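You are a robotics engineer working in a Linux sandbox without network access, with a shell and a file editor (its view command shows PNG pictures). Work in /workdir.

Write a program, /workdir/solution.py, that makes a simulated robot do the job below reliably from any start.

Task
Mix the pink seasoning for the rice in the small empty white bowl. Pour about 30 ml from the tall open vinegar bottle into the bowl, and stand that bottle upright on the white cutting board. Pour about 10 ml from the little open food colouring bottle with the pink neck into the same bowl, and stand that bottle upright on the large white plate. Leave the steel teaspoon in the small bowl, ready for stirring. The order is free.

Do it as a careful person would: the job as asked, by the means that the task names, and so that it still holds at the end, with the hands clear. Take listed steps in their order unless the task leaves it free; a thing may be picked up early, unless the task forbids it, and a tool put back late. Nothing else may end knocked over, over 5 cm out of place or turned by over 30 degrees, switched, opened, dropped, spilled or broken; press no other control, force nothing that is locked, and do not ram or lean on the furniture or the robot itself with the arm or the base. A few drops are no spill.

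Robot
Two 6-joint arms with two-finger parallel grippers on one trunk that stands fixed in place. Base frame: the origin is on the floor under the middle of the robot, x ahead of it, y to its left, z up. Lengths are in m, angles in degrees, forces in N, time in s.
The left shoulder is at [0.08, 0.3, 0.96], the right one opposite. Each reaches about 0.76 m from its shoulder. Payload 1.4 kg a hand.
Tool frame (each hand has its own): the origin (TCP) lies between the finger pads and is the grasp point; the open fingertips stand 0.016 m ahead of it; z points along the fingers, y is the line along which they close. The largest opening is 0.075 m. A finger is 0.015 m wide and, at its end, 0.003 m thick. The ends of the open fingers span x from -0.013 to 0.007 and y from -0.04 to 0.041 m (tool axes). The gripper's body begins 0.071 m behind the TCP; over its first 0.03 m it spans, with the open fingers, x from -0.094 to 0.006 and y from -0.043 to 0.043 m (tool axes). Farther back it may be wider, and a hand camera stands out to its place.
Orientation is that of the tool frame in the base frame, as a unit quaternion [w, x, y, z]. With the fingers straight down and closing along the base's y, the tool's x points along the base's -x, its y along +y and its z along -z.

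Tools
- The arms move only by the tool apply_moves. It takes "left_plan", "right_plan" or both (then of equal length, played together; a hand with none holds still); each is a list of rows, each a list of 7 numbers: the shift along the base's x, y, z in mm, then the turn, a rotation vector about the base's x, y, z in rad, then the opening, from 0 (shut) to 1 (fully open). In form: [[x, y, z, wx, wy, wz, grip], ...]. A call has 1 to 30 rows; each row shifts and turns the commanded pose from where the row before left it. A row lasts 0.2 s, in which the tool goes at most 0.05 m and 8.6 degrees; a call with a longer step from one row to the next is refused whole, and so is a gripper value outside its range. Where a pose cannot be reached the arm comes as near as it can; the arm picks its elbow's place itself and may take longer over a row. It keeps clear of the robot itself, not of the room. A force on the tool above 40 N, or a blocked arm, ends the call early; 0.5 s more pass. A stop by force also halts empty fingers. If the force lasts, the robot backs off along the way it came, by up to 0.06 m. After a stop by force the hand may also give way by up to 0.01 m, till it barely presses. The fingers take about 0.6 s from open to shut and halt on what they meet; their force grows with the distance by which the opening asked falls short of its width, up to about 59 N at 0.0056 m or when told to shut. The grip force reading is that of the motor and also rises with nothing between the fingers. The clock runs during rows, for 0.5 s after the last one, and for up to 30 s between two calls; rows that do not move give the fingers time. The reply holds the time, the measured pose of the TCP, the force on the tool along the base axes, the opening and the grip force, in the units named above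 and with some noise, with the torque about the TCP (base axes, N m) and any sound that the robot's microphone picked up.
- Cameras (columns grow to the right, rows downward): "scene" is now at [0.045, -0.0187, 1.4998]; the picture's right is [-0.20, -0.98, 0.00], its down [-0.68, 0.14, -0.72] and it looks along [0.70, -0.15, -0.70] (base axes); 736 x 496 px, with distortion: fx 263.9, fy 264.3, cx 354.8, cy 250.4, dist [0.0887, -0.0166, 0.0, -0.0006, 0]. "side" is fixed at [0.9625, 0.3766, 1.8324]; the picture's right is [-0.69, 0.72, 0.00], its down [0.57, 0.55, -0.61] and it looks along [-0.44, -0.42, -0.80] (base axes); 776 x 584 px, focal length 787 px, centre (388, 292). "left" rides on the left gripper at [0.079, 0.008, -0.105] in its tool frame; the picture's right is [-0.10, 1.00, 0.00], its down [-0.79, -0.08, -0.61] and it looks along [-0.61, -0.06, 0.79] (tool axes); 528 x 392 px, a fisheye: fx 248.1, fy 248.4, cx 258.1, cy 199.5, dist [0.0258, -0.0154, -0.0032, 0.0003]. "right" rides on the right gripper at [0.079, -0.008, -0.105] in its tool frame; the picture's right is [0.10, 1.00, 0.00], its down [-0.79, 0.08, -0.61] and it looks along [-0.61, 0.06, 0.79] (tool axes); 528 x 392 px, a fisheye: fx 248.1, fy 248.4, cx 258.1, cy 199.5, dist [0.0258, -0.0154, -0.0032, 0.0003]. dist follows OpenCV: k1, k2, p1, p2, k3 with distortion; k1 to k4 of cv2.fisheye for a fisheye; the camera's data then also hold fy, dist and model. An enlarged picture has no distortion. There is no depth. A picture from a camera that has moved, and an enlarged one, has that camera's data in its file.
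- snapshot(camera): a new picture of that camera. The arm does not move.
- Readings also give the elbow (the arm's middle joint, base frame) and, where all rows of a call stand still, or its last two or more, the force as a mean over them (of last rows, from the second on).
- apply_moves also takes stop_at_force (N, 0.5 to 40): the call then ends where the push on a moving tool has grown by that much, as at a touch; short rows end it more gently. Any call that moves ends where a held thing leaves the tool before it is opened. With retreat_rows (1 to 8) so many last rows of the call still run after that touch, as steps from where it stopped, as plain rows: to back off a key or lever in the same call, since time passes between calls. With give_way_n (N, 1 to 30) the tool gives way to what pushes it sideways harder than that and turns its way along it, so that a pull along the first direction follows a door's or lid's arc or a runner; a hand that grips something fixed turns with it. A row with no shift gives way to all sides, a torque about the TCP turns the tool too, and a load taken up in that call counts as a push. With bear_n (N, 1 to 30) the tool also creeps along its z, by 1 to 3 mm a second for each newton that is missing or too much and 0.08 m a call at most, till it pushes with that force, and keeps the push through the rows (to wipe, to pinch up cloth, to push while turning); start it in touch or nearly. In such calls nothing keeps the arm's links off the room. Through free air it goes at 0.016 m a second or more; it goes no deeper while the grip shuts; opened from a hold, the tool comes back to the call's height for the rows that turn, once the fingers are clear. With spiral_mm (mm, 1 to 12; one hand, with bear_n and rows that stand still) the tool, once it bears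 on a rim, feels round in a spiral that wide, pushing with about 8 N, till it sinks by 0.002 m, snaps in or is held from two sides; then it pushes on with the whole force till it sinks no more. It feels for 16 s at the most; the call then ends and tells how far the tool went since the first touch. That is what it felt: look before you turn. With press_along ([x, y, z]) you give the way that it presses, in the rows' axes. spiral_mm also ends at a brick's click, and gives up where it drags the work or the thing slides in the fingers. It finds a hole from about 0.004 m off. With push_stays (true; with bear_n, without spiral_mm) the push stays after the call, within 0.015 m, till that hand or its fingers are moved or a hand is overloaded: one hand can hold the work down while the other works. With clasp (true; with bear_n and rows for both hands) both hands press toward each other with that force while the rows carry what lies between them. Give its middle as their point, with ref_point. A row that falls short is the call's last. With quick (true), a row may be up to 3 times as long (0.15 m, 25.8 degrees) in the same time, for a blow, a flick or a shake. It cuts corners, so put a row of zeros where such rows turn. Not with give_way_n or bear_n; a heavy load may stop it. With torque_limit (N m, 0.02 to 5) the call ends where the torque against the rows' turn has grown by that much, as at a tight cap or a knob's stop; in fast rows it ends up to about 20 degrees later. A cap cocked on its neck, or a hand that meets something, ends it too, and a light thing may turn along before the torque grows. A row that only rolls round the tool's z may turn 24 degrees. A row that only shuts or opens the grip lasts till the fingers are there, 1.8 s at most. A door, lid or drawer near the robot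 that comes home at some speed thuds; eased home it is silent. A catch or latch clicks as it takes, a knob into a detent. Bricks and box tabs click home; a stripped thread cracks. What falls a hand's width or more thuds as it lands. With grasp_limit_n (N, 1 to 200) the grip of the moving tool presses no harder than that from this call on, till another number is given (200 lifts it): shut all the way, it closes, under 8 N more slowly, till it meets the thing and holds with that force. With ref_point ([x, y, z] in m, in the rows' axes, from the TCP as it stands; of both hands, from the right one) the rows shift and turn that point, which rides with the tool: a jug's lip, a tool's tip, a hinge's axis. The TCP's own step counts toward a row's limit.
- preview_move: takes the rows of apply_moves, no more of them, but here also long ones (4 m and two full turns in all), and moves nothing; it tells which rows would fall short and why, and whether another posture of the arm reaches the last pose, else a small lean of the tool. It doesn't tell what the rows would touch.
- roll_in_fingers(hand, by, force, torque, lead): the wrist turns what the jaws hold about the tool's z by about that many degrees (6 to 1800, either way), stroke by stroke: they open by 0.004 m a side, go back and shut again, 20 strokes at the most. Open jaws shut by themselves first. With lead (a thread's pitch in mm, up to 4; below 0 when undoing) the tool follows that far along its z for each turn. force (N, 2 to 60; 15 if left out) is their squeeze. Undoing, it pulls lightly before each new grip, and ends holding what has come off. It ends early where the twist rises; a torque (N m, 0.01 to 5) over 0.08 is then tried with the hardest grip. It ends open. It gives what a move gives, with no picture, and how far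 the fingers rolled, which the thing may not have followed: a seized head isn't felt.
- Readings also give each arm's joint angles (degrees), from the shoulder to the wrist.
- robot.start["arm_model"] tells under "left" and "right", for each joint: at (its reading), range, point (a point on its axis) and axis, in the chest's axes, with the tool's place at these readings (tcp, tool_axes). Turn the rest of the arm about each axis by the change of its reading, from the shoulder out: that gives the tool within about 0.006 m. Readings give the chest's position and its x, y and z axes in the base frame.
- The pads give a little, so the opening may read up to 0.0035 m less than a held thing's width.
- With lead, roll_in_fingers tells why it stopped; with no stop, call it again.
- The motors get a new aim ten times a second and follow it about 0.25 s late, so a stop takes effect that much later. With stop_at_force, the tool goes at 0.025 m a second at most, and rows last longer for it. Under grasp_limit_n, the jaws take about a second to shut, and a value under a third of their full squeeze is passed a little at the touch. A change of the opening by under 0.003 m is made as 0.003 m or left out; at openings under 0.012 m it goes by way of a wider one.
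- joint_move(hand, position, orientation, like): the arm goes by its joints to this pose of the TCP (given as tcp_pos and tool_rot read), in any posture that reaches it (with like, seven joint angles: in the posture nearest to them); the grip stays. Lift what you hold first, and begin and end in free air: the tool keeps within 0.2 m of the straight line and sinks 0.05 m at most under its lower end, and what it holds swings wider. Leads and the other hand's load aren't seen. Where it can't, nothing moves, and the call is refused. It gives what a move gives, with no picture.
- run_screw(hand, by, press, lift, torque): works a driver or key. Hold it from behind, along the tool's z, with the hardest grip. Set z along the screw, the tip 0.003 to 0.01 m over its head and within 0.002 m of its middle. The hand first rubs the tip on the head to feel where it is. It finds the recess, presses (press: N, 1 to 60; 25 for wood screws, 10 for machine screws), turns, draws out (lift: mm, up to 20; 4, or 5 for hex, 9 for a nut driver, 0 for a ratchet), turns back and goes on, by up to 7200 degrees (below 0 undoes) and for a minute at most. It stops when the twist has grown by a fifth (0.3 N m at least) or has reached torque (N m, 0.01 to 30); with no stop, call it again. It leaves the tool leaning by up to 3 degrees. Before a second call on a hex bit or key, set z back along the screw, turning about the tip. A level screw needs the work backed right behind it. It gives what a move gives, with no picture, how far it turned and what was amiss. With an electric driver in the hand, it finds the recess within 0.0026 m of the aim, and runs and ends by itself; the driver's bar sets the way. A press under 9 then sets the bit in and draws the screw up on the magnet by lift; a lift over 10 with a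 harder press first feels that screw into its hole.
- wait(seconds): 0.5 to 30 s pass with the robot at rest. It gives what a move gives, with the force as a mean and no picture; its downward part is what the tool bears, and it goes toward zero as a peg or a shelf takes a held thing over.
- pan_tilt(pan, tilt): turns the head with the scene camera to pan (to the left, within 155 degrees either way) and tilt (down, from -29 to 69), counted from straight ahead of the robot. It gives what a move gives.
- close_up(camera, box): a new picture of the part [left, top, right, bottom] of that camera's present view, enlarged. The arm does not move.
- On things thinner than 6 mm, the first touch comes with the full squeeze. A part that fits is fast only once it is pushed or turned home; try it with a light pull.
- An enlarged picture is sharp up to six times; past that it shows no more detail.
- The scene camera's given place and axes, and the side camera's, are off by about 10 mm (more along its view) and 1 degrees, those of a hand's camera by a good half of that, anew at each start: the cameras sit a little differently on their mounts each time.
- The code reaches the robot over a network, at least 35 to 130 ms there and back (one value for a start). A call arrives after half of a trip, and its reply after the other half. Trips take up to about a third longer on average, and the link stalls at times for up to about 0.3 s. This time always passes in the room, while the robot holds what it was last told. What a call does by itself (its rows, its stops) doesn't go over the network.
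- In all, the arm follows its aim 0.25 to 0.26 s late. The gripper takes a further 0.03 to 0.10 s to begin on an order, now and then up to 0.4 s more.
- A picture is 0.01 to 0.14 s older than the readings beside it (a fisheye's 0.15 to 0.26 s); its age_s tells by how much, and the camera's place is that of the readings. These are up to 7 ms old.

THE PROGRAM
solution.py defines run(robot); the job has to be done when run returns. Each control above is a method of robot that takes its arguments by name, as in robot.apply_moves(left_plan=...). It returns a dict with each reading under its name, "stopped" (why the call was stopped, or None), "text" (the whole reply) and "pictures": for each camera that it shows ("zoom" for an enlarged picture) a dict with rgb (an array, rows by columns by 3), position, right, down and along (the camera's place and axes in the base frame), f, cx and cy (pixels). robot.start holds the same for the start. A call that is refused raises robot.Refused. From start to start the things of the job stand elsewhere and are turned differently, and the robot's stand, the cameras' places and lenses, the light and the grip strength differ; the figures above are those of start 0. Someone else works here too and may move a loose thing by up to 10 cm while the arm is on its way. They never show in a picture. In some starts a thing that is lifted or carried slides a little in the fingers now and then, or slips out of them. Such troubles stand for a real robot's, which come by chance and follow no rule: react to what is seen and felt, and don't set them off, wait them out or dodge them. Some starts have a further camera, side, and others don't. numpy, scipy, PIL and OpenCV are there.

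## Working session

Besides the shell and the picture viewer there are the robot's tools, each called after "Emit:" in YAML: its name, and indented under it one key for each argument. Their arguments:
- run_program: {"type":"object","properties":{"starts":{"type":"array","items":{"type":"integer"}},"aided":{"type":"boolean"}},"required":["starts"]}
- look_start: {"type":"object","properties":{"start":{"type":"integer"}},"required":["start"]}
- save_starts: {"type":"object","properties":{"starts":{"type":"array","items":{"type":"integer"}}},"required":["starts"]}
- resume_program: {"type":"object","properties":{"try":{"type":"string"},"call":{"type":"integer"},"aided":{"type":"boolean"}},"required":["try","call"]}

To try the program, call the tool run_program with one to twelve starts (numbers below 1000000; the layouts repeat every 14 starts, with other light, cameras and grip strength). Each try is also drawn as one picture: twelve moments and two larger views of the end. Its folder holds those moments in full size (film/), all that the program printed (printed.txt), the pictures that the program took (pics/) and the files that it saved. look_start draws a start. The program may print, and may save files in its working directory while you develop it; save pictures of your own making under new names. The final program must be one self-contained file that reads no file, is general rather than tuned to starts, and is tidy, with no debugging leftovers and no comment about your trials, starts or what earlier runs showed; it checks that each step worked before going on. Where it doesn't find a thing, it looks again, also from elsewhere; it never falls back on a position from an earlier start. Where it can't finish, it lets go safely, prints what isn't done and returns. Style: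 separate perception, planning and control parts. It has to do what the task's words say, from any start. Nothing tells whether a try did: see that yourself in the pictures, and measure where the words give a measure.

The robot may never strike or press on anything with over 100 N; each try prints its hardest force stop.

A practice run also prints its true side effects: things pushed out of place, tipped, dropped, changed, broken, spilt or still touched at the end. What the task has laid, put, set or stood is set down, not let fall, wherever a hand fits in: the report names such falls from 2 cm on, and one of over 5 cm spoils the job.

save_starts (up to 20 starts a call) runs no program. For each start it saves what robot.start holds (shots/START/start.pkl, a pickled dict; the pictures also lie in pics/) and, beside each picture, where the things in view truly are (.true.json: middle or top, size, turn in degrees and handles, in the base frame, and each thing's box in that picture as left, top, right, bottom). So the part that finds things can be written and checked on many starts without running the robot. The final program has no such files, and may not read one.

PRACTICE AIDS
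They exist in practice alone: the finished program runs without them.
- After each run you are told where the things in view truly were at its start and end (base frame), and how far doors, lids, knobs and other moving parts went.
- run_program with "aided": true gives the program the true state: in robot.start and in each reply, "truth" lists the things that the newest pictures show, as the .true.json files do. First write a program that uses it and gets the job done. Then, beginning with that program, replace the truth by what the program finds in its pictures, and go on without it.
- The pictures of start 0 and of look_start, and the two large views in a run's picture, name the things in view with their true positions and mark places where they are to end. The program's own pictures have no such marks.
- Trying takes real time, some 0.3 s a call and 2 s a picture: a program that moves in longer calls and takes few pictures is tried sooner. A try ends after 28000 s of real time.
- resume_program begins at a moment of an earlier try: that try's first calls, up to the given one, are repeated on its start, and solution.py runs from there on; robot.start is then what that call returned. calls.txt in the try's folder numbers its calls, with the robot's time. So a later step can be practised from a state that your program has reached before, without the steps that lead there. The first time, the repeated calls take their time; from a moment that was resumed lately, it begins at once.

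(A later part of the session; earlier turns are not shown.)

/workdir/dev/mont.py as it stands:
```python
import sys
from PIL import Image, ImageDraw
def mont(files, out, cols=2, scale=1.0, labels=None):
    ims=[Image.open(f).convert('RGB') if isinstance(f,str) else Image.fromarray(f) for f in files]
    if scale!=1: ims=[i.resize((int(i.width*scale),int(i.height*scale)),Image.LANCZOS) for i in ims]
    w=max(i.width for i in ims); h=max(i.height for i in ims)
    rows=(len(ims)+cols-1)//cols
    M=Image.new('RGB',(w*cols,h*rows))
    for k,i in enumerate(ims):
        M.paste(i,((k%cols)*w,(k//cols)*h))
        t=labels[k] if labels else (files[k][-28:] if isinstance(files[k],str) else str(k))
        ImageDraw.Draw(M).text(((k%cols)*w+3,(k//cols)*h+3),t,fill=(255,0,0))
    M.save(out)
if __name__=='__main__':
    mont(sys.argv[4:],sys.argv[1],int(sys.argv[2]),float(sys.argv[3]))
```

```bash
cd /workdir/dev; cat parts/30_planning.py
```

```text
# ======================================================================================
# Planning
# ======================================================================================

HEADINGS = np.arange(-180, 180, 7.5)
APPROACH_SLOPE = 32          # the hand comes down on a bottle this steeply
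STATIONS = (0.13, 0.11, 0.06, 0.0)  # where it stops and looks on the way in
HOVER = 0.03                 # a held bottle starts and ends its travel this high
POUR_REST, POUR_START, POUR_END = 60, 72, 95
EXTRA_CARRY = 2.0            # cost of standing a bottle down and taking it up once more
SPOON_HOVER = 0.06


@dataclass
class Load:
    """A thing in the hand, with its pose in the tool frame."""
    name: str
    hold: np.ndarray
    width: float
    opening: float  # how far the fingers open to take or leave it
    cost: float = 0.0

    def tool_for(self, pose):
        return pose @ inv(self.hold)


@dataclass
class Pour:
    """A way to tip a bottle about its lip. Its fields may be arrays of candidates."""
    bottle: Bottle
    bowl: np.ndarray
    toward: float   # heading of the mouth
    twist: float    # 0 with the hand on top of the bottle
    above: float    # height of the lip over the rim
    dx: float       # the lip's offset from the middle of the bowl
    dy: float

    def lip(self):
        return (shift(*place(self.bowl)) @ shift(self.dx, self.dy) @ turn(Z, self.toward)
                @ shift(-0.004, 0, BOWL_RIM + self.above))

    def pose(self, angle):
        lift = self.bottle.height * np.maximum(np.cos(np.radians(angle)) - 0.17, 0)
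        return (self.lip() @ shift(z=lift) @ turn(Y, angle)
                @ shift(-self.bottle.mouth, 0, -self.bottle.height) @ turn(Z, self.twist))


def bottle_loads(bottle):
    return [Load(bottle.name, inv(shift(beyond, 0, height) @ turn(Y, pitch) @ LEVEL_TOOL),
                 2 * bottle.radius, min(2 * bottle.radius + 0.028, OPENING), cost)
            for beyond, height, pitch, cost in bottle.grips]


def centred(hold, bottle):
    """The pose that a bottle takes when the fingers shut on it."""
    middle = hold @ shift(z=bottle.stripes[1])
    axis = middle[:3, 2]
    return stepped(middle, [0, -middle[1, 3], 0], np.cross(axis, axis * [1, 0, 1])) @ shift(z=-bottle.stripes[1])


def slip_between(a, b):
    """How far a thing has slid (m) and turned (degrees) in the fingers from one hold to another."""
    return norm(place(inv(a)) - place(inv(b))), tilt(inv(a) @ b)


def is_secure(hold, bottle):
    beyond, _, height = place(inv(hold))
    return beyond > -0.014 and abs(height - bottle.grips[0][1]) < 0.016 + 0.05 * bottle.height


def stand_off(stand, distance):
    """The frame of a standing bottle, drawn back along the way that the hand comes in."""
    slope = np.radians(APPROACH_SLOPE)
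    return stand @ shift(-np.cos(slope) * distance, 0, np.sin(slope) * distance)


def park_pose(hand):
    outward = turn(Z, 60 if hand == "left" else -60)
    return shift(*SHOULDER[hand]) @ outward @ shift(0.38, 0, 0.22) @ turn(Y, 12) @ LEVEL_TOOL


def cheapest(cost):
    index = np.unravel_index(np.argmin(cost), cost.shape)
    return cost[index], index


class Planner:
    """Chooses poses and routes for one hand among the things, whose poses it is given."""

    def __init__(self, hand, things, eye):
        self.hand, self.things, self.eye = hand, things, eye

    def without(self, *names):
        return Planner(self.hand, {k: v for k, v in self.things.items() if k not in names}, self.eye)

    # ---- costs ----

    def arm_balls(self, joints, opening):
        parts = (FOREARM_BALLS, WRIST_BALLS, hand_balls(opening))
        centres = [carry(pose, balls[:, :3]) for pose, balls in zip(links(self.hand, joints), parts)]
        return np.concatenate(centres, -2), np.concatenate(parts)[:, 3]

    def gap_to_things(self, centres, radii):
        x, y, z = np.moveaxis(centres.astype(np.float32), -1, 0)
        gap = np.full(x.shape, np.inf, np.float32)
        for name in self.things.keys() & BULK.keys():
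            for along, height, ring, thickness in BULK[name]:
                cx, cy, cz = place(self.things[name] @ shift(along, 0, height)).tolist()
                out = np.sqrt((x - cx) ** 2 + (y - cy) ** 2) - ring
                np.minimum(gap, np.sqrt(out ** 2 + (z - cz) ** 2) - thickness, out=gap)
        return (gap - radii).min(-1)

    def gap_to_counter(self, centres, radii):
        ground = COUNTER + BOARD_TOP * on_board(self.things["board"], centres, -0.01)
        return (centres[..., 2] - ground - radii).min(-1)

    @staticmethod
    def load_balls(load, tools):
        balls = np.array([(x, 0, z, thickness) for x, z, _, thickness in BULK[load.name]])
        return carry(tools @ load.hold, balls[:, :3]), balls[:, 3]

    @staticmethod
    def tightness(gap, scale, least=0.0):
        return np.where(gap > least, 3 * np.exp(-np.maximum(gap, 0) / scale), np.inf)

    def cost(self, tools, opening, load=None, low_tips=False):
        """Cost of ways (..., step, 4, 4): it grows near obstacles and joint limits."""
        joints, room = joints_for(self.hand, tools)
        cost = self.tightness(room.min(-1), 7, least=2)
        able = np.isfinite(cost)
        if able.any():
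            centres, radii = self.arm_balls(joints[able], opening)
            gap = self.gap_to_things(centres, radii)
            if load:
                gap = np.minimum(gap, self.gap_to_things(*self.load_balls(load, tools[able])))
            solid = radii > (0.0085 if low_tips else 0)
            under = self.gap_to_counter(centres[..., solid, :], radii[solid])
            cost[able] += (self.tightness(gap.min(-1), 0.012, least=0.002)
                           + self.tightness(under.min(-1), 0.006))
        return cost

    # ---- bottles ----

    def stands(self, load, spots):
        """Poses (spot, heading) in which the hand takes or leaves a bottle, and their costs."""
        stands = shift(*np.transpose(spots))[:, None] @ turn(Z, HEADINGS)
        free = self.without(load.name)
        way_in = stand_off(stands[..., None, :, :], np.array([0, 0.03, 0.06, 0.095, STATIONS[0]]))
        way_up = shift(z=HOVER) @ stands[..., None, :, :]
        cost = free.cost(load.tool_for(np.concatenate([way_in, way_up], -3)), load.opening)
        aslant = (HEADINGS - heading(spots - SHOULDER[self.hand])[:, None] + 180) % 360 - 180
        return stands, cost + 0.3 * (aslant / 60) ** 2

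    def pick(self, load):
        stands, cost = self.stands(load, place(self.things[load.name])[None])
        cost, index = cheapest(cost)
        return cost + load.cost, stands[index]

    def goal_spots(self, bottle):
        """Spots on the bottle's board or plate, and what each costs for being near the edge."""
        if bottle.goal == "board":
            x, y = grid(np.arange(-0.07, 0.071, 0.014), np.arange(-0.1, 0.101, 0.025))
            spare, top = BOARD_SIZE[0] / 2 - np.abs(x) - bottle.radius - 0.015, BOARD_TOP
        else:
            x, y = grid(*[np.arange(-0.024, 0.025, 0.008)] * 2)
            spare, top = PLATE_FLAT - np.hypot(x, y) - bottle.radius, PLATE_TOP
        spots = carry(self.things[bottle.goal], np.stack([x, y, top + 0 * x], -1))
        return spots[spare > 0.015], self.tightness(spare[spare > 0.015], 0.012)

    def put(self, bottle, load):
        spots, edge = self.goal_spots(bottle)
        stands, cost = self.stands(load, spots)
        crowd = self.without(bottle.name, bottle.goal).gap_to_things(spots[:, None], bottle.radius)
        cost, index = cheapest(cost + (edge + self.tightness(crowd, 0.012, least=0.015))[:, None])
        return cost, stands[index]

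    def put_for(self, other, bottle, load):
        """A free spot on the counter from which the other hand can take the bottle on."""
        x, y = grid(np.arange(0.43, 0.65, 0.03), np.arange(-0.2, 0.3, 0.03))
        spots = np.stack([x, y, COUNTER + 0 * x], -1)
        gap = self.without(bottle.name).gap_to_things(spots[:, None] + [0, 0, 0.01], bottle.radius)
        free = (gap > 0.025) & ~on_board(self.things["board"], spots, -bottle.radius - 0.02)
        for name, radius in (("plate", PLATE_RADIUS), ("bowl", BOWL_RADIUS)):
            free &= apart(shift(x, y), self.things[name]) > radius + bottle.radius + 0.025
        if not free.any():
            return np.inf, None
        stands, cost = self.stands(load, spots[free])
        onward = other.stands(bottle_loads(bottle)[0], spots[free])[1].min(-1)
        cost, index = cheapest(cost + onward[:, None])
        return cost, stands[index]

    def pour(self, bottle, load):
        """A pour that keeps the hand off the bowl and the stream, and the pool in sight."""
        toward, twist, above, nearer = grid(HEADINGS, np.arange(-70, 71, 10),
                                            (0.03, 0.038, 0.046, 0.056), (0, 0.015))
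        dx, dy, _ = circle(nearer, 0, heading(SHOULDER[self.hand] - place(self.things["bowl"]))).T
        choices = toward, twist, above, dx, dy
        pours = Pour(bottle, self.things["bowl"], *(values[:, None] for values in choices))
        tools = load.tool_for(pours.pose(np.array([POUR_REST, POUR_START, 80, 88, POUR_END])))
        cost = self.without(load.name).cost(tools, load.width, load)
        able = np.flatnonzero(np.isfinite(cost))
        cost[able] += self.tightness(self.gap_to_stream(bottle, load, twist[able]), 0.004, least=0.006)
        cost[able] += self.pool_hidden(tools[able, 0], load) ** 2
        cost += 40 * (above - 0.03) + 50 * nearer + (twist / 70) ** 4
        cost, index = cheapest(cost)
        return cost, Pour(bottle, self.things["bowl"], *(values[index] for values in choices))

    @staticmethod
    def gap_to_stream(bottle, load, twist):
        """How far beside the stream the edge of the lower finger passes the bottle's mouth."""
        edge = carry(inv(load.hold), FINGER_EDGE)
        beyond_axis = np.interp(bottle.height, edge[:, 2], edge[:, 0])
        angle = np.radians(np.abs(twist))
        return bottle.radius * np.cos(angle) - beyond_axis * np.sin(angle)

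    def rest(self, pour, load):
        """Where the bottle waits between pours, tipped back: an offset that leaves the pool in full view."""
        dx, dy, up = grid(*[np.arange(-0.06, 0.061, 0.015)] * 2, (0, 0.02, 0.04))
        rests = shift(dx, dy, up) @ pour.pose(POUR_REST)
        halfway = shift(dx / 2, dy / 2, up / 2) @ pour.pose((POUR_REST + POUR_START) / 2)
        tools = load.tool_for(np.stack([rests, halfway], 1))
        cost = self.without(load.name).cost(tools, load.width, load)
        cost += 6 * self.pool_hidden(tools[:, 0], load) + 200 * (dx ** 2 + dy ** 2 + up ** 2)
        return np.array([dx, dy, up])[:, np.argmin(cost)]

    def pool_hidden(self, tools, load):
        """The part of the pool's edge that arm and bottle hide from the scene camera."""
        arm = self.arm_balls(joints_for(self.hand, tools)[0], load.width)
        held = self.load_balls(load, tools)
        centres, radii = np.concatenate([arm[0], held[0]], -2), np.concatenate([arm[1], held[1]])
        bowl = place(self.things["bowl"])
        sights = bowl + circle(0.038, 0.017, heading(bowl - self.eye) + np.arange(-110, 111, 10)) - self.eye
        offsets = centres - self.eye
        along = offsets @ (sights / norm(sights, axis=-1, keepdims=True)).T
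        aside = (offsets ** 2).sum(-1, keepdims=True) - along ** 2
        return (aside < (radii[:, None] + 0.004) ** 2).any(-2).mean(-1)

    # ---- spoon ----

    def lay(self, load):
        """The spoon's pose in the bowl: scoop on the floor, handle just over the rim."""
        toward, slope, roll = grid(HEADINGS, (41, 46, 52, 58), np.arange(-45, 46, 15))
        poses = (shift(*place(self.things["bowl"])) @ turn(Z, toward) @ shift(-0.014, 0, BOWL_FLOOR + 0.004)
                 @ turn(Y, -slope) @ turn(X, roll) @ shift(z=-0.008))
        tools = load.tool_for(shift(z=np.array([0, 0.03, SPOON_HOVER])) @ poses[:, None])
        cost = self.without("spoon").cost(tools, 0.02) + (slope - 40) * 0.04 + (roll / 40) ** 2
        cost, index = cheapest(cost)
        return cost, poses[index]

    def take_spoon(self):
        """A grip on the handle, fingertips on the counter, with which the spoon can be laid."""
        options = []
        for along, toward, pitch in zip(*grid((0.072, 0.095, 0.112), (0, 180), np.arange(46, 111, 8))):
            lean = np.arange(-30, 31, 6)
            grips = (shift(along) @ turn(X, lean) @ turn(Z, toward) @ turn(Y, pitch) @ LEVEL_TOOL
                     @ shift(z=-0.016))
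            tools = shift(z=np.array([0, 0.03, SPOON_HOVER])) @ (self.things["spoon"] @ grips)[:, None]
            for opening, narrow in ((0.036, 0), (0.024, 1.5)):
                cost, index = cheapest(self.without("spoon").cost(tools, opening, low_tips=True) + (lean / 12) ** 2)
                cost += narrow + ((pitch - 80) / 50) ** 2 + ((along - 0.095) / 0.018) ** 2
                options.append((cost, Load("spoon", inv(grips[index]), 0.008, opening)))
        best = np.inf, None
        for cost, load in sorted(options, key=lambda option: option[0]):
            if cost < best[0]:
                best = min(best, (cost + self.lay(load)[0], load), key=lambda option: option[0])
        return best

    def lookouts(self):
        """Poses from which the hand's camera looks down on the counter, the easiest first."""
        x, y = grid((0.46, 0.58), np.arange(-0.3, 0.31, 0.15))
        toward, pitch, height = grid(HEADINGS, (75, 90), (0.12, 0.17))
        tools = (shift(x, y, COUNTER)[:, None] @ turn(Z, toward) @ shift(0.03, 0, height)
                 @ turn(Y, pitch) @ LEVEL_TOOL)
        cost = self.cost(tools[:, :, None], OPENING)
        return [tools[k, cost[k].argmin()] for k in np.argsort(cost.min(1)) if cost[k].min() < 2]

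    # ---- travel ----

    def route(self, start, goal, opening, load=None, most_tilt=180):
        """Joint angles from start to goal, by way of poses above them and nearer the shoulder."""
        up, back = grid((0, 0.04, 0.08, 0.13, 0.19), (0, 0.08, 0.16))
        ends, vias = [], []
        for end in (start, goal):
            inward = circle(-back, up, heading(place(end) - SHOULDER[self.hand]))
            joints, room = joints_for(self.hand, shift(*inward.T) @ end)
            ends.append(joints[0])
            vias.append(joints[room > min(room[0], 3) - 1e-6])
        first, second = grid(range(len(vias[0])), range(len(vias[1])))
        corners = np.stack(np.broadcast_arrays(ends[0], vias[0][first], vias[1][second], ends[1]), 1)
        legs = [corners[:, [k]] + (corners[:, [k + 1]] - corners[:, [k]]) * np.linspace(0, 1, count)[:, None]
                for k, count in enumerate((6, 24, 6))]
        joints = np.concatenate(legs, 1)
        free = self.without(load.name) if load else self
        centres, radii = free.arm_balls(joints, opening)
        tools = links(self.hand, joints)[2]
        gap = np.minimum(free.gap_to_things(centres, radii), free.gap_to_counter(centres, radii))
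        cost = np.abs(np.diff(corners, axis=1)).max(-1).sum(-1) / 100
        if load:
            held = self.load_balls(load, tools)
            gap = np.minimum(gap, np.minimum(free.gap_to_things(*held), free.gap_to_counter(*held)))
            cost += np.maximum(tilt(tools @ load.hold).max(-1) - most_tilt, 0) * 0.1
        least = min(gap[0, 0], gap[0, -1], 0.008) - 0.004
        cost += 3 * self.tightness(gap.min(-1), 0.015, least) + 6 * np.exp(-np.maximum(gap, 0) / 0.02).mean(-1)
        cost, index = cheapest(cost)
        if not np.isfinite(cost):
            raise Setback(f"no free way for the {self.hand} arm")
        return corners[index]


@dataclass
class Errand:
    """One grip on a bottle: which hand takes it, how, and whether that hand is to pour."""
    cost: float
    hand: str
    load: Load
    stand: np.ndarray
    pours: bool


def plan_errand(planners, bottle, to_pour):
    """The next grip on a bottle. Where one hand cannot do all, it passes the bottle on."""
    options = []
    for hand, planner in planners.items():
        for load in bottle_loads(bottle):
            rest = min(planner.put(bottle, load)[0], 2 * EXTRA_CARRY if to_pour else np.inf)
            rest += planner.pour(bottle, load)[0] if to_pour else 0
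            options.append((hand, load, *planner.pick(load), rest))
    errands = []
    for hand, load, cost, stand, rest in options:
        passed_on = 2 * EXTRA_CARRY + min(option[-1] for option in options if option[0] != hand)
        errands.append(Errand(cost + min(rest, passed_on), hand, load, stand, to_pour and rest <= passed_on))
    return min(errands, key=lambda errand: errand.cost)


class Dosing:
    """Chooses the tilt of each short pour from what the pours before have yielded."""

    def __init__(self, bottle):
        self.bottle = bottle
        self.stride = min(0.65 * bottle.dose / bottle.yield_per_degree, 2.5)
        self.before, self.poured, self.flowing = None, 0.0, False
        self.angle = POUR_START

    @property
    def done(self):
        return self.poured > 0.93 * self.bottle.dose

    def note(self, volume):
        """Takes in the bowl's content."""
        self.before = volume if self.before is None else self.before
        gain, self.poured = volume - self.before - self.poured, volume - self.before
        if gain > 0.08 * self.bottle.dose and not self.flowing:
            self.flowing = True
        else:
            step = 0.7 * (self.bottle.dose - self.poured) / self.bottle.yield_per_degree
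            self.angle += np.clip(step, 0.15 * self.stride, self.stride)

    def back_off(self, degrees):
        """The tilt is no longer sure by this much."""
        self.angle, self.flowing = max(self.angle - degrees, POUR_START), False
```

```bash
cd /workdir/dev; cat parts/40_control.py dbg.py
```

```text
# ======================================================================================
# Control
# ======================================================================================

ROW_TIME, ROW_SHIFT, ROW_TURN, MOST_ROWS = 0.2, 0.047, np.radians(8.0), 30
JOINT_STIFFNESS = np.array([80, 80, 80, 12, 12, 12])  # N m / rad
BRISK, STEADY, GENTLE = (0.20, 36), (0.13, 24), (0.05, 10)  # m/s and degrees/s


class Link:
    """The robot's controls, and its latest readings."""

    def __init__(self, robot):
        self.robot, self.readings = robot, dict(robot.start)

    def call(self, name, **arguments):
        try:
            reply = getattr(self.robot, name)(**arguments)
        except self.robot.Refused as refusal:
            raise Setback(f"{name} was refused: {refusal}") from refusal
        self.readings.update(reply)
        return reply

    def wait(self, seconds):
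        self.call("wait", seconds=seconds)

    def snapshot(self, camera):
        return self.call("snapshot", camera=camera)["pictures"][camera]

    def close_up(self, camera, box):
        return self.call("close_up", camera=camera, box=box)["pictures"]["zoom"]


def paced(way, pace):
    """One pose for each row along way(t), t from 0 to 1, starting and ending softly."""
    t = np.linspace(0, 1, 61)
    poses = way(t)
    steps = [step_between(a, b) for a, b in zip(poses, poses[1:])]
    seconds = np.cumsum([0] + [max(norm(move) / pace[0], np.degrees(norm(spin)) / pace[1], 1e-6)
                               for move, spin in steps])
    ramp = min(0.6, seconds[-1])
    rows = int(np.ceil((seconds[-1] + ramp) / ROW_TIME))
    middle = (np.arange(rows) + 0.5) / rows * (seconds[-1] + ramp)
    done = np.cumsum(np.minimum(np.minimum(middle, middle[::-1]) / ramp, 1))
    return way(np.interp(done / done[-1] * seconds[-1], seconds, t))


def straight(start, goal):
    move, spin = step_between(start, goal)
    return lambda t: np.array([stepped(start, move * part, spin * part) for part in t])


class Arm:
    """Moves one hand. It makes up for the sag of the soft joints and for a skewed wrist reading."""

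    def __init__(self, link, hand):
        self.link, self.hand = link, hand
        self.skew = np.eye(4)  # the true tool frame in the one that is read
        self.aim = self.command = self.reading()
        self.grip = min(self.width() / OPENING, 1.0)
        self.load, self.weight = None, 0.0

    def reading(self):
        w, x, y, z = self.link.readings[f"{self.hand}_tool_rot"]
        pose = shift(*self.link.readings[f"{self.hand}_tcp_pos"])
        pose[:3, :3] = Rotation.from_quat([x, y, z, w]).as_matrix()
        return pose

    def pose(self):
        return self.reading() @ self.skew

    def width(self):
        return self.link.readings[f"{self.hand}_width"]

    def learn(self, point, height, up=None):
        """Takes in the true height of a point, and which way is truly up; both in the tool frame."""
        believed = self.pose()[2, :3]
        up = believed if up is None else up
        change = stepped(np.eye(4), np.zeros(3), np.cross(up, believed))
        change = change @ shift(*(height - place(self.pose() @ change @ shift(*point))[2]) * up)
        self.skew, self.aim = self.skew @ change, self.aim @ change

    def commands(self, poses, weights):
        """What to ask of the arm so that it comes to these poses under the load's weight."""
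        poses = poses @ inv(self.skew)
        if not np.any(weights):
            return poses
        joints = joints_for(self.hand, poses)[0]
        moved = links(self.hand, joints[:, None] + 0.01 * np.eye(7, 6))[2]
        levers = (moved[:, :6, 2, 3] - moved[:, 6:, 2, 3]) / np.radians(0.01)
        sag = np.degrees(levers * weights[:, None] / JOINT_STIFFNESS)
        return links(self.hand, joints + sag)[2] @ inv(moved[:, 6]) @ poses

    def follow(self, poses, weight=None, **options):
        """Goes through the poses, one a row, while the weight borne changes to the one given."""
        weight = self.weight if weight is None else weight
        rows = []
        for command in self.commands(poses, np.linspace(self.weight, weight, len(poses) + 1)[1:]):
            move, spin = step_between(self.command, command)
            parts = int(max(norm(move) / ROW_SHIFT, norm(spin) / ROW_TURN)) + 1
            rows += [[*(move * 1000 / parts).tolist(), *(spin / parts).tolist(), self.grip]] * parts
            self.command = command
        self.aim, self.weight = poses[-1], weight
        for first in range(0, len(rows), MOST_ROWS):
            plan = {f"{self.hand}_plan": rows[first:first + MOST_ROWS]}
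            stopped = self.link.call("apply_moves", **plan, **options)["stopped"]
            if stopped:
                self.resume(f"stopped: {stopped}")
        move, spin = step_between(self.aim, self.pose())
        if norm(move) > 0.04 or norm(spin) > np.radians(12):
            self.resume("did not reach its aim")

    def resume(self, reason):
        """Goes on from where the hand is, and breaks off the step."""
        self.command, self.aim, self.weight = self.reading(), self.pose(), 0.0
        raise Setback(f"the {self.hand} arm {reason}")

    def move(self, goal, pace=STEADY, **options):
        self.follow(paced(straight(self.aim, goal), pace), **options)

    def travel(self, corners, pace):
        def way(t):
            joints = [np.interp(t, np.linspace(0, 1, len(corners)), column) for column in corners.T]
            return links(self.hand, np.stack(joints, -1))[2]
        self.follow(paced(way, pace))

    def settle(self):
        """Takes out what friction leaves between the hand and its aim. For free air only."""
        for _ in range(2):
            move, spin = step_between(self.aim, self.pose())
            if norm(move) < 0.003 and norm(spin) < np.radians(1):
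                return
            self.command = stepped(self.command, 0.85 * move, 0.85 * spin)
            self.follow(np.array([self.aim] * 2))

    def set_fingers(self, width, **options):
        self.grip = float(np.clip(width / OPENING, 0, 1))
        self.follow(np.array([self.aim] * 2), **options)

    def bear(self, weight):
        self.follow(np.array([self.aim] * 4), weight=weight)

    def unload(self):
        """After a touch: stops pressing, and lets the ground bear what is held."""
        pressed = self.pose()[2, 3] - self.aim[2, 3]
        self.move(shift(z=pressed - 0.004) @ self.aim, (0.015, 10), weight=0.0)

    def lower_to_touch(self, goal):
        """Sinks to the goal and on, until something holds the hand up. Tells whether it did."""
        self.move(shift(z=-0.004) @ goal, GENTLE)
        for _ in range(8):
            if self.pose()[2, 3] - self.aim[2, 3] > 0.011:
                return True
            self.follow(np.array([shift(z=-0.002) @ self.aim, shift(z=-0.004) @ self.aim]))
        return False


# ---- debugging layer ----
import pickle, io, sys as _sys, traceback
NAMES={'vinegar':'rice vinegar bottle','colouring':'food colouring bottle','bowl':'small rice bowl','spoon':'teaspoon'}
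_LOG=[]; _TXT=[]; _T={}; _J=[]
def say(*a): _TXT.append('%.0f '%_J[0].link.readings['time']+' '.join(str(x) for x in a) if _J else str(a))
def _tru(n):
    t=_T.get(NAMES.get(n)); return t and (t['centre'],t['tilt'])
_call=Link.call
def call(s,name,**a):
    r=_call(s,name,**a)
    for t in r.get('truth',[]): _T[t['name']+('_top' if 'top' in t else '')]=t
    if r.get('stopped'): say('STOPPED',r['stopped'])
    if r.get('pictures') and name in('snapshot','close_up'):
        f=_sys._getframe(1); st=[]
        while f and len(st)<6: st.append(f.f_code.co_name); f=f.f_back
        p=dict(list(r['pictures'].values())[0]); p['rgb']=cv2.imencode('.png',np.asarray(p['rgb']))[1]
        _LOG.append(dict(name=name,stack=st,args=a,state={k:v for k,v in s.readings.items() if k not in('pictures','text','arm_model','truth')},T=dict(_T),pic=p,n=_N[0]))
    _N[0]+=1
    return r
_N=[0]; Link.call=call
def _wrap(owner,name,show):
    f=getattr(owner,name) if owner else globals()[name]
    def g(*a,**k):
        r=f(*a,**k)
        try:
            o=show(r,*a,**k)
            if o is not None: say(f'[{_N[0]} p{len(_LOG)-1}]',name,o)
        except Exception as e: say('dbg',name,repr(e))
        return r
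    g.__name__=name
    if owner: setattr(owner,name,g)
    else: globals()[name]=g
def _d(a,b):
    m,w=step_between(np.eye(4),inv(a)@b); return f'{(m*1000).round(0)} {np.degrees(w).round(1)}'
def _fb(r,view,bottle,expected,held):
    _LOG[-1].update(mount=view.pose,expected=expected,held=held,B=bottle.name,res=r); g=shift(z=bottle.stripes[1])
    return f'{bottle.name[:3]} {held} {r[0]:.2f} {_d(expected@g,r[1]@g)} {_tru(bottle.name)}'
_wrap(None,'find_bottle',_fb)
def _fs(r,view,area,hidden,turns=None):
    _LOG[-1].update(pose=view.pose,res=r); return f'{r[0]:.2f} {place(r[1]@shift(.07)).round(3)} {heading(r[1][:3,0]):.0f} {_tru("spoon")}'
_wrap(None,'find_spoon',_fs)
def _pv(r,view,bowl): _LOG[-1].update(bowl=bowl,res=r); return f'{r}'
_wrap(None,'pool_volume',_pv)
_wrap(None,'refit_outline',lambda r,v,n,p,free=False:f'{n} {r[0]:.2f} {_d(p,r[1])}')
_wrap(None,'spoon_leans_in',lambda r,*a:f'{r:.2f}')
_wrap(None,'camera_mount',lambda r,v,w,n:r is not None and _d(n,r))
_wrap(None,'plan_errand',lambda r,*a,**k:f'{r.hand} {r.cost:.2f} {r.pours} {place(inv(r.load.hold)).round(3)}')
_wrap(Scene,'update',lambda r,s,v,names,*a:f'unseen {r} '+' '.join(f'{n[:3]}{place(s.things[n])[:2].round(3)}' for n in names if n in s.things))
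_wrap(Scene,'agree',lambda r,s,h,n,p:f'{h} {(place(s.offsets[h])*1000).round(0)} skew {_d(np.eye(4),_J[0].arms[h].skew)}')
_wrap(Arm,'lower_to_touch',lambda r,a,g:f'{r} {((place(a.pose())-place(g))*1000).round(0)}')
_wrap(Planner,'pour',lambda r,*a:f'{r[0]:.2f} toward {r[1].toward} twist {r[1].twist} above {r[1].above}' if _sys._getframe(2).f_code.co_name=='dose' else None)
_wrap(Planner,'rest',lambda r,*a:r.round(3))
_wrap(Planner,'take_spoon',lambda r,p:f'{p.hand} {r[0]:.2f} {r[1] and (place(inv(r[1].hold)).round(3),r[1].opening)}')
for _n in('pick','put','take_spoon','lay_spoon'): _wrap(Job,_n,lambda r,j,*a,**k:f"w {[round(x.width(),4) for x in j.arms.values()]}")
_PUL=[]
def _wait(r,link,seconds):
    if _sys._getframe(2).f_code.co_name=='tip' and seconds!=2.0:
        a=_J[0].holder(); _PUL.append(tilt(a.pose()@a.load.hold)); return f"tilt aim {tilt(a.aim@a.load.hold):.2f} read {_PUL[-1]:.2f} err {((place(a.pose())-place(a.aim))*1000).round(0)} F {link.readings[a.hand+'_force']}"
_wrap(Link,'wait',_wait)
_DOS={}
def _note(r,d,v):
    if _PUL and d.poured>.3: _DOS.setdefault(d.bottle.name[:3],[]).append(f'{_PUL[-1]:.1f}:{d.poured:.1f}')
    return f'{d.poured:.1f} next {d.angle:.2f}'
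_wrap(Dosing,'note',_note)
_print=print
def print(*a):
    say('PRINT',*a)
    if not a[0].startswith('Done'): _print(*a)
def run(robot):
    np.set_printoptions(precision=4,suppress=True)
    for t in robot.start.get('truth',[]): _T[t['name']+('_top' if 'top' in t else '')]=t
    j=Job(robot); _J.append(j)
    try: j.run()
    except Exception: say(traceback.format_exc()); raise
    finally:
        for k,v in _DOS.items(): _print(k,*v)
        open('dbg.txt','w').write('\n'.join(_TXT)+'\n'); pickle.dump(_LOG,open('log.pkl','wb'))
```

```bash
cd /workdir/dev; cat parts/50_job.py
```

```text
# ======================================================================================
# The job
# ======================================================================================

MOST_TRIES = 8
POUR_SECONDS = 3.6


class Job:
    def __init__(self, robot):
        self.link = Link(robot)
        self.arms = {hand: Arm(self.link, hand) for hand in HANDS}
        self.cameras = {}
        self.scene = Scene(self.link)
        self.dosings = {name: Dosing(bottle) for name, bottle in BOTTLES.items()}
        self.finished = set()

    def run(self):
        try:
            self.persist(self.get_ready)
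            for bottle in (COLOURING, VINEGAR):
                self.persist(self.serve, bottle)
            self.persist(self.add_spoon)
        except GiveUp as reason:
            print(f"Giving up: {reason}")
            self.let_go_of_everything()
        self.report()

    def persist(self, step, *arguments):
        """Repeats a step until it finds its work done."""
        for _ in range(MOST_TRIES):
            try:
                if step(*arguments):
                    return
            except Setback as setback:
                print(f"Trying again: {setback}")
        raise GiveUp(f"{step.__name__} did not work")

    def report(self):
        for name, bottle in BOTTLES.items():
            dosing = self.dosings[name]
            print(f"{'Done' if dosing.done else 'NOT done'}: {dosing.poured:.1f} of {bottle.dose:.0f} ml {name} poured")
            print(f"{'Done' if name in self.finished else 'NOT done'}: {name} bottle on the {bottle.goal}")
        print(f"{'Done' if 'spoon' in self.finished else 'NOT done'}: spoon in the bowl")

    # ---- getting about and looking ----

    def planner(self, arm):
        return Planner(arm.hand, self.scene.for_hand(arm.hand), place(self.scene.wide.pose))

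    def holder(self):
        return next((arm for arm in self.arms.values() if arm.load), None)

    def go(self, arm, goal):
        corners = self.planner(arm).route(arm.aim, goal, max(arm.width(), 0.01), arm.load, POUR_REST + 5)
        arm.travel(corners, STEADY if arm.load else BRISK)

    def park(self):
        for arm in self.arms.values():
            if norm(place(arm.aim) - place(park_pose(arm.hand))) > 0.05:
                self.go(arm, park_pose(arm.hand))

    def get_ready(self):
        """Takes the hands out of the view, and calibrates their cameras on the fingertips."""
        for hand, arm in self.arms.items():
            arm.move(shift(z=max(COUNTER + 0.115 - arm.aim[2, 3], 0)) @ arm.aim, BRISK)
            arm.travel(joints_for(hand, np.array([arm.aim, park_pose(hand)]))[0], BRISK)
        for hand, arm in self.arms.items():
            camera = self.cameras[hand] = HandCamera(self.link, arm)
            for aside in (0, 15, -15):
                arm.move(park_pose(hand) @ turn(X, aside))
                views, widths = [], []
                for width in (OPENING, 0.03):
                    arm.set_fingers(width)
                    self.link.wait(0.5)
                    views.append(camera.look_at_fingertips())
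                    widths.append(arm.width())
                if camera.calibrate(views, widths):
                    break
        self.scene.turn_head(*HEAD_POSES[0])
        return True

    def survey(self, *needed):
        """Parks the arms and finds the things anew; the needed ones from elsewhere too, if it must."""
        self.park()
        held = self.holder().load.name if self.holder() else None
        names = [name for name in CLEAR if name != held and not (name == "spoon" and name in self.finished)]
        needed = [name for name in names if name in ("board", "plate", "bowl", *needed)]
        unseen = self.scene.update(self.scene.overview(), names)
        missing = [name for name in needed if name in unseen]
        if missing:
            for head in (*HEAD_POSES[1:], HEAD_POSES[0]):
                self.scene.turn_head(*head)
                missing = missing and self.scene.update(self.scene.overview(), missing)
        if missing and not held and "board" in self.scene.things:
            missing = self.search_by_hand(missing)
        if missing:
            raise Setback(f"not found: {', '.join(missing)}")

    def search_by_hand(self, missing):
        for hand, arm in self.arms.items():
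            for lookout in self.planner(arm).lookouts():
                if missing:
                    self.go(arm, lookout)
                    view = self.cameras[hand].room_view()[0]
                    view.pose = inv(self.scene.offsets[hand]) @ view.pose
                    missing = self.scene.update(view, missing, area_round(lookout, 0.13))
            self.park()
        return missing

    # ---- bottles ----

    def serve(self, bottle):
        """Takes a bottle through one grip: pours its dose if that is still due, and stands it down."""
        self.survey(*BOTTLES)
        dosing, arm = self.dosings[bottle.name], self.holder()
        if arm and arm.load.name != bottle.name:
            self.put(arm)
            return False
        if not arm and dosing.done and self.scene.support(self.scene.things[bottle.name])[0] == bottle.goal:
            self.finished.add(bottle.name)
            return True
        self.scene.bowl_in_full_view()
        pours = not dosing.done
        if not arm:
            planners = {hand: self.planner(arm) for hand, arm in self.arms.items()}
            errand = plan_errand(planners, bottle, pours)
            if not np.isfinite(errand.cost):
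                return self.clear_away(VINEGAR if bottle is COLOURING else COLOURING, planners)
            arm = self.pick(errand)
            if pours and not errand.pours:
                self.put(arm, pass_on=True)
                return False
        if pours:
            self.dose(arm, bottle, dosing)
        self.put(arm)
        return False

    def clear_away(self, bottle, planners):
        """Stands a bottle that is in the way on its goal."""
        errand = plan_errand(planners, bottle, to_pour=False)
        if not np.isfinite(errand.cost) or self.scene.support(self.scene.things[bottle.name])[0] == bottle.goal:
            raise Setback("no grip can be reached")
        self.put(self.pick(errand))
        return False

    def pick(self, errand):
        """Comes in on a bottle, correcting the aim by the hand's camera, and lifts it."""
        arm, load, stand = self.arms[errand.hand], errand.load, errand.stand
        bottle, camera = BOTTLES[load.name], self.cameras[errand.hand]
        arm.set_fingers(load.opening, grasp_limit_n=200)
        self.go(arm, load.tool_for(stand_off(stand, STATIONS[0])))
        try:
            for distance in STATIONS:
                arm.move(load.tool_for(stand_off(stand, distance)), STEADY if distance else GENTLE)
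                arm.settle()
                stand = self.sight(arm, bottle, stand, first=distance == STATIONS[0])
            arm.move(load.tool_for(stand), GENTLE)
            load.hold = centred(inv(arm.pose()) @ stand, bottle)
            arm.set_fingers(0, grasp_limit_n=bottle.squeeze)
            self.link.wait(0.5)
            if abs(arm.width() - load.width) > 0.006:
                raise Setback(f"the fingers have missed the {bottle.name} bottle")
            arm.load = load
            arm.bear(bottle.weight)
            arm.move(shift(z=HOVER) @ arm.aim, GENTLE)
            arm.settle()
            load.hold = camera.bottle(bottle, load.hold, held=True)
        except Setback:
            if self.still_holds(arm):
                arm.lower_to_touch(load.tool_for(stand))
                arm.unload()
            self.let_go(arm, load, stand)
            raise
        if not is_secure(load.hold, bottle):
            self.set_down(arm, stand)
            raise Setback(f"the {bottle.name} bottle has slid in the fingers")
        return arm

    def sight(self, arm, bottle, stand, first):
        """Where a standing bottle is for this hand. It also shows how the hand is truly turned."""
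        seen = self.cameras[arm.hand].bottle(bottle, inv(arm.pose()) @ stand, False, 0.045 if first else 0.02)
        if not first and apart(arm.pose() @ seen, stand) > 0.018:
            raise Setback(f"the {bottle.name} bottle has been moved")
        arm.learn(place(seen), stand[2, 3], seen[:3, 2])
        found = shift(*place(arm.pose() @ seen)) @ turn(Z, heading(stand[:3, 0]))
        self.scene.agree(arm.hand, bottle.name, found)
        return found

    @staticmethod
    def still_holds(arm):
        """Tells whether the load is still between the fingers, and forgets it if not."""
        if arm.load and arm.width() < (0.0008 if arm.load.name == "spoon" else 0.7 * arm.load.width):
            arm.load = None
        return arm.load is not None

    def has_slipped(self, arm):
        """Looks at how a bottle sits in the fingers, and takes over a new hold."""
        load = arm.load
        if not self.still_holds(arm):
            raise Setback(f"the {load.name} bottle has slipped out of the fingers")
        hold = self.cameras[arm.hand].bottle(BOTTLES[load.name], load.hold, held=True)
        slid, turned = slip_between(load.hold, hold)
        if slid < 0.005 and turned < 3:
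            return False
        load.hold = hold
        return True

    def dose(self, arm, bottle, dosing):
        """Pours in short goes and measures the pool after each. Ends early if it needs a new grip."""
        load, pour = arm.load, None
        while not dosing.done:
            if pour is None:
                planner = self.planner(arm)
                cost, pour = planner.pour(bottle, load)
                if not np.isfinite(cost) or not is_secure(load.hold, bottle):
                    return
                aside = planner.rest(pour, load)
                self.go(arm, load.tool_for(shift(*aside) @ pour.pose(POUR_REST)))
                arm.settle()
                dosing.back_off(4)
            elif dosing.angle > POUR_END + 4:
                raise GiveUp(f"no more {bottle.name} comes out")
            else:
                self.tip(arm, pour, aside, dosing.angle)
            dosing.note(self.measure_pool(dosing))
            if self.has_slipped(arm):
                pour = None

    def tip(self, arm, pour, aside, angle):
        """Tips the bottle over the bowl to the angle for a moment, and back to rest."""
        def sweep(start, end, pace):
            def way(t):
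                angles = start + (end - start) * t
                resting = np.clip((POUR_START - 2 - angles) / (POUR_START - 2 - POUR_REST), 0, 1)
                return arm.load.tool_for(shift(*np.outer(aside, resting)) @ pour.pose(angles))
            return paced(way, pace)

        try:
            poses = np.concatenate([sweep(POUR_REST, angle - 5, (0.08, 14)), sweep(angle - 5, angle, (0.03, 5))])
            arm.follow(poses)
            self.link.wait(POUR_SECONDS)
        finally:
            arm.follow(sweep(min(tilt(arm.aim @ arm.load.hold), angle), POUR_REST, (0.10, 20)))
        self.link.wait(2.0)

    def measure_pool(self, dosing):
        """The pool looks pale while it is stirred up, so a doubtful look is repeated."""
        least = (dosing.before or 0) + dosing.poured - 3
        for _ in range(4):
            volume = self.scene.pool()
            if volume is not None and volume > least:
                return volume
            self.link.wait(2.0)
        raise Setback("the pool in the bowl is not in clear view")

    def put(self, arm, pass_on=False):
        """Stands the bottle on its goal, or on the counter for the other hand to take on."""
        load, planner = arm.load, self.planner(arm)
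        bottle = BOTTLES[load.name]
        cost, stand = (np.inf, None) if pass_on else planner.put(bottle, load)
        on_goal = np.isfinite(cost)
        if not on_goal:
            other = next(other for other in self.arms.values() if other is not arm)
            cost, stand = planner.put_for(self.planner(other), bottle, load)
        if not np.isfinite(cost):
            raise Setback(f"no place for the {bottle.name} bottle can be reached")
        self.go(arm, load.tool_for(shift(z=HOVER) @ stand))
        arm.settle()
        if on_goal:
            self.scene.check_unmoved(bottle.goal)
        if self.has_slipped(arm):
            return self.put(arm, pass_on)
        self.set_down(arm, stand)

    def set_down(self, arm, stand):
        """Lowers the bottle until it stands, and lets go only if it is upright."""
        load = arm.load
        for _ in range(3):
            if not arm.lower_to_touch(load.tool_for(stand)):
                raise Setback(f"the {load.name} bottle meets no ground")
            arm.unload()
            self.has_slipped(arm)
            if tilt(arm.pose() @ load.hold) < 6:
                break
            arm.move(load.tool_for(shift(z=0.01) @ stand), GENTLE, weight=BOTTLES[load.name].weight)
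            arm.settle()
        self.scene.things[load.name] = inv(self.scene.offsets[arm.hand]) @ stand
        self.let_go(arm, load, stand)

    @staticmethod
    def let_go(arm, load, stand):
        """Opens the fingers and draws the hand back from a standing bottle."""
        arm.load = None
        arm.set_fingers(load.opening, grasp_limit_n=200)
        away = place(stand_off(stand, STATIONS[0])) - place(stand)
        still_to_go = 1 - min(apart(arm.aim, load.tool_for(stand)) / norm(away[:2]), 1)
        arm.move(shift(*away * still_to_go) @ arm.aim, weight=0.0)

    # ---- spoon ----

    def add_spoon(self):
        arm = self.holder()
        if arm and self.still_holds(arm):
            self.survey()
        else:
            self.park()
            if not self.scene.update(self.scene.overview(), ["bowl"]) and self.scene.spoon_in_bowl():
                self.finished.add("spoon")
                return True
            self.survey("spoon")
            arm = self.take_spoon()
        self.lay_spoon(arm)
        return False

    def take_spoon(self):
        options = [(*self.planner(arm).take_spoon(), arm) for arm in self.arms.values()]
        cost, load, arm = min(options, key=lambda option: option[0])
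        if not np.isfinite(cost):
            raise Setback("no grip on the spoon can be reached")
        spoon = self.planner(arm).things["spoon"]
        arm.set_fingers(load.opening, grasp_limit_n=200)
        self.go(arm, shift(z=SPOON_HOVER) @ load.tool_for(spoon))
        try:
            for _ in range(2):  # the first touch tells the counter's height, which sharpens the second look
                arm.move(shift(z=SPOON_HOVER) @ load.tool_for(spoon))
                arm.settle()
                spoon = self.cameras[arm.hand].spoon(spoon)
                self.scene.agree(arm.hand, "spoon", spoon)
                arm.move(shift(z=0.03) @ load.tool_for(spoon))
                arm.settle()
                if not arm.lower_to_touch(load.tool_for(spoon)):
                    raise Setback("the fingertips meet no counter")
                tips = place(shift(-0.003, np.array([-0.5, 0.5]) * arm.width(), 0.016))
                lowest = tips[carry(arm.pose(), tips)[:, 2].argmin()]
                if abs(carry(arm.pose(), lowest[None])[0, 2] - COUNTER) > 0.03:
                    raise Setback("the fingertips have met something else than the counter")
                arm.learn(lowest, COUNTER)
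            arm.set_fingers(0)
            self.link.wait(0.5)
            load.hold, arm.load = inv(arm.pose()) @ spoon, load
        finally:
            arm.move(shift(z=SPOON_HOVER) @ load.tool_for(spoon), GENTLE)
        if not self.still_holds(arm):
            raise Setback("the fingers have missed the spoon")
        return arm

    def lay_spoon(self, arm):
        load = arm.load
        cost, pose = self.planner(arm).lay(load)
        if not np.isfinite(cost):
            raise Setback("the bowl cannot be reached with the spoon")
        self.go(arm, shift(z=SPOON_HOVER) @ load.tool_for(pose))
        arm.settle()
        self.scene.check_unmoved("bowl")
        if not self.still_holds(arm):
            raise Setback("the spoon has slipped out of the fingers")
        arm.move(shift(z=0.02) @ load.tool_for(pose))
        arm.settle()
        arm.move(shift(z=-0.002) @ load.tool_for(pose), GENTLE)
        arm.load = None
        self.scene.things.pop("spoon", None)
        arm.set_fingers(0.024)
        arm.move(shift(z=SPOON_HOVER) @ arm.aim, GENTLE)

    # ---- when the job cannot be finished ----

    def let_go_of_everything(self):
        for _ in range(3):
            try:
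                arm = self.holder()
                if arm and self.still_holds(arm):
                    (self.lay_spoon if arm.load.name == "spoon" else self.put)(arm)
                return self.park()
            except Setback as setback:
                print(f"While letting go: {setback}")


def run(robot):
    Job(robot).run()
```

```bash
cd /workdir/dev; cut -c1-190 ../runs/014_start2/dbg.txt | head -40; cat dsl.py r3.py r4.py r7.py
```

```text
18 [12 p2] camera_mount [ 2. -1.  1.] [0.  0.  0.1]
23 [20 p5] camera_mount [ 1. -4. -5.] [ 0.1 -0.  -0.2]
25 [24 p8] find_spoon 0.50 [0.375 0.072 0.9  ] 108 ([0.372, 0.066, 0.907], 0)
25 [24 p8] update unseen [] boa[0.774 0.041] pla[0.527 0.284] bow[0.534 0.001] vin[ 0.572 -0.218] col[0.488 0.137] pin[0.607 0.395] yel[ 0.501 -0.341] spo[0.397 0.006]
25 [25 p9] refit_outline bowl 0.98 [-12.   0.  13.] [ 0.4 -0.5 -0. ]
25 [25 p9] plan_errand left 2.77 True [-0.003  0.     0.046]
37 [30 p10] find_bottle col False 0.79 [ 7. -8.  1.] [ 2.5  0.6 -0. ] ([0.482, 0.126, 0.943], 0)
37 [30 p10] agree left [ -3. -13.   0.] skew [ 2. -0.  1.] [ 1.3 -0.6 -2.1]
39 [32 p11] find_bottle col False 0.92 [1. 0. 0.] [-0.4  0.6 -0. ] ([0.482, 0.126, 0.943], 0)
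39 [32 p11] agree left [ -1. -14.   0.] skew [ 3. -0.  2.] [ 1.1 -1.2 -1.7]
42 [35 p12] find_bottle col False 0.88 [ 1. -2. -0.] [ 0.1  0.1 -0. ] ([0.482, 0.126, 0.943], 0)
42 [35 p12] agree left [ -1. -16.   0.] skew [ 3. -0.  2.] [ 1.1 -1.3 -1.8]
45 [37 p13] find_bottle col False 0.29 [-0. -0. -1.] [0.1 1.7 0. ] ([0.482, 0.126, 0.943], 0)
45 [38 p14] find_bottle col False 0.33 [ 0. -0. -1.] [-0.2  1.6  0. ] ([0.482, 0.126, 0.943], 0)
49 PRINT Trying again: the left hand's camera does not find the colouring bottle
54 [43 p16] find_spoon 0.49 [0.375 0.072 0.9  ] 108 ([0.372, 0.066, 0.907], 0)
54 [43 p16] update unseen [] boa[0.774 0.041] pla[0.527 0.284] bow[0.534 0.001] vin[ 0.572 -0.218] col[0.488 0.137] pin[0.607 0.395] yel[ 0.501 -0.341] spo[0.397 0.006]
54 [44 p17] refit_outline bowl 0.98 [-12.   0.  13.] [ 0.4 -0.5 -0. ]
54 [44 p17] plan_errand left 2.81 True [-0.003  0.     0.046]
65 [49 p18] find_bottle col False 0.83 [-3.  2.  1.] [ 0.3 -1.8  0. ] ([0.482, 0.126, 0.943], 0)
65 [49 p18] agree left [ -4. -11.   0.] skew [1. 0. 1.] [ 1.3  0.5 -2. ]
67 [51 p19] find_bottle col False 0.92 [ 3.  0. -1.] [0.1 2.  0. ] ([0.482, 0.126, 0.943], 0)
67 [51 p19] agree left [  0. -15.   0.] skew [ 4. -0.  2.] [ 1.4 -1.5 -2.1]
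70 [54 p20] find_bottle col False 0.92 [-1.  0. -1.] [ 0.3 -0.   0. ] ([0.482, 0.126, 0.943], 0)
70 [54 p20] agree left [ -0. -14.   0.] skew [ 3. -0.  2.] [ 1.5 -1.5 -2.4]
74 [57 p21] find_bottle col False 0.38 [ 1. -2. -1.] [ 0.4  0.3 -0. ] ([0.482, 0.126, 0.943], 0)
74 [58 p22] find_bottle col False 0.29 [ 0. -2. -1.] [-0.1  1.   0. ] ([0.482, 0.126, 0.943], 0)
79 PRINT Trying again: the left hand's camera does not find the colouring bottle
83 [63 p24] find_spoon 0.52 [0.375 0.074 0.9  ] 108 ([0.372, 0.066, 0.907], 0)
83 [63 p24] update unseen [] boa[0.774 0.041] pla[0.527 0.284] bow[0.534 0.001] vin[ 0.572 -0.218] col[0.488 0.137] pin[0.607 0.395] yel[ 0.499 -0.341] spo[0.397 0.007]
83 [64 p25] refit_outline bowl 0.98 [-12.   0.  13.] [ 0.4 -0.5 -0. ]
83 [64 p25] plan_errand left 2.81 True [-0.003  0.     0.046]
95 [69 p26] find_bottle col False 0.79 [-3.  0.  2.] [-0.4 -2.5 -0. ] ([0.482, 0.126, 0.943], 0)
95 [69 p26] agree left [-4. -9.  0.] skew [1. 0. 0.] [ 1.4  1.  -2. ]
96 [71 p27] find_bottle col False 0.96 [ 4. -2. -1.] [-0.1  2.6 -0. ] ([0.482, 0.126, 0.943], 0)
96 [71 p27] agree left [ -1. -15.   0.] skew [ 4. -0.  3.] [ 1.3 -1.6 -2. ]
100 [74 p28] find_bottle col False 0.96 [ 1.  0. -1.] [0.6 0.2 0. ] ([0.482, 0.126, 0.943], 0)
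100 [74 p28] agree left [ -0. -15.   0.] skew [ 3. -0.  2.] [ 1.6 -1.8 -2.5]
103 [76 p29] find_bottle col False 0.50 [ 1. -1. -1.] [ 0.8 -2.1  0. ] ([0.482, 0.126, 0.943], 0)
103 [77 p30] find_bottle col False 0.42 [ 0. -2. -1.] [-0.7 -0.5  0. ] ([0.482, 0.126, 0.943], 0)
import pickle,numpy as np,build,cv2,sys,time,functools
from mont import mont
np.set_printoptions(precision=3,suppress=True,linewidth=190)
S=build.load(); globals().update({k:v for k,v in vars(S).items() if not k.startswith('__')})
exec(open('/workdir/dev/ds.py').read().split('def run(')[0])
def log(s): return pickle.load(open(f'/workdir/runs/{"012" if s<2 else "013"}_start{s}/log.pkl','rb'))
def P(e): return list(e['pics'].values())[0]
def reading(e,h):
    w,x,y,z=e['state'][h+'_tool_rot']; p=shift(*e['state'][h+'_tcp_pos']); p[:3,:3]=Rotation.from_quat([x,y,z,w]).as_matrix(); return p
def U(a): return np.clip(a,0,255).astype(np.uint8)
from dsl import *
M=pickle.load(open('mounts.pkl','rb')); BB={'vinegar':VINEGAR,'colouring':COLOURING}
def handpics(starts=range(14)):
    for s in starts:
        for i,e in enumerate(log(s)):
            if 'B' in e:
                h=e['args']['camera']; yield s,i,e,h,BB[e['B']],View(P(e),M[s,h])
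if __name__=='__main__':
    ims=[]
    for s,i,e,h,B,v in handpics([int(a) for a in sys.argv[1:]]):
        if e['tag'] in('station0.13','station0.06','held','rest'):
            t=tint(v,B.absorbs); ims.append(np.concatenate([U(v.rgb),np.repeat(U(t*300+60)[...,None],3,-1)],0)[::-1,::-1])
    mont(ims,'../view/a.png',8,.42)
from r3 import *
def draw(v,B,pose,txt=''):
    im=U(v.rgb).copy(); p=pose@shift(z=B.stripes[1])
    for l in bottle_lines(B,place(v.pose),p)[:3]:
        for q in v.pixels(carry(p,l.points)): cv2.circle(im,tuple(int(round(a*8)) for a in q),9,(0,170,255),-1,cv2.LINE_AA,3)
    for r,z in((B.radius,0),(B.mouth,B.height)):
        for q in v.pixels(carry(pose,circle(r,z,np.arange(0,360,20)))): cv2.circle(im,tuple(int(round(a*8)) for a in q),9,(0,200,0),-1,cv2.LINE_AA,3)
    im=np.ascontiguousarray(im[::-1,::-1]); cv2.putText(im,txt,(5,40),0,.8,(255,0,0),2); return im
if __name__=='__main__':
  ims=[]
  for s,i,e,h,B,v in handpics([int(a) for a in sys.argv[1:]]):
    t=time.time(); q,p=find_bottle(v,B,e['guess'],e['tag'] in('held','lifted','rest','hover','slipped')); g=shift(z=B.stripes[1]); m,r=step_between(np.eye(4),inv(e['guess']@g)@p@g)
    print(s,i,B.name[:3],e['tag'].ljust(12),q.round(2),(m*1000).round(1),np.degrees(r).round(1),e['T'][NAMES[B.name]]['tilt'],round(time.time()-t,1))
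    if e['tag'] in('station0.13','station0.06','held'): ims.append(draw(v,B,p,f'{s} {i}'))
  mont(ims,'../view/a.png',3,1)
from r4 import *
R={}; last=None; ims=[]
for s,i,e,h,B,v in handpics():
    g=shift(z=B.stripes[1]); held=not e['tag'].startswith('station')
    if e['tag'] in('released',): continue
    if B is COLOURING and e['name']=='snapshot': continue
    if e['tag']=='station0.13': ex=e['guess']
    elif e['tag']=='held':
        f=last@g; f[1,3]=0; ex=stepped(f,np.zeros(3),np.cross(f[:3,2],f[:3,2]*[1,0,1]))@inv(g)
    elif held: ex=last
    else: ex=inv(reading(e,h))@lr@last
    q,p=find_bottle(v,B,ex,held); m,r=step_between(np.eye(4),inv(e['guess']@g)@p@g); R.setdefault((B.name,s),[]).append((q,m*1000,np.degrees(r),e['T'][NAMES[B.name]]['tilt']))
    last=p; lr=reading(e,h)
    if q<.6: ims.append(draw(v,B,p,f'{s} {i}'))
for k in sorted(R): print(k[0][:3],'%2d'%k[1],'|'.join('%d'%min(9,q*10)+''.join('%3.0f'%a for a in m)+''.join('%5.1f'%a for a in r[:2])+' %d'%t*(t>0) for q,m,r,t in R[k]))
if ims: mont(ims[:12],'../view/a.png',4,.7)
```

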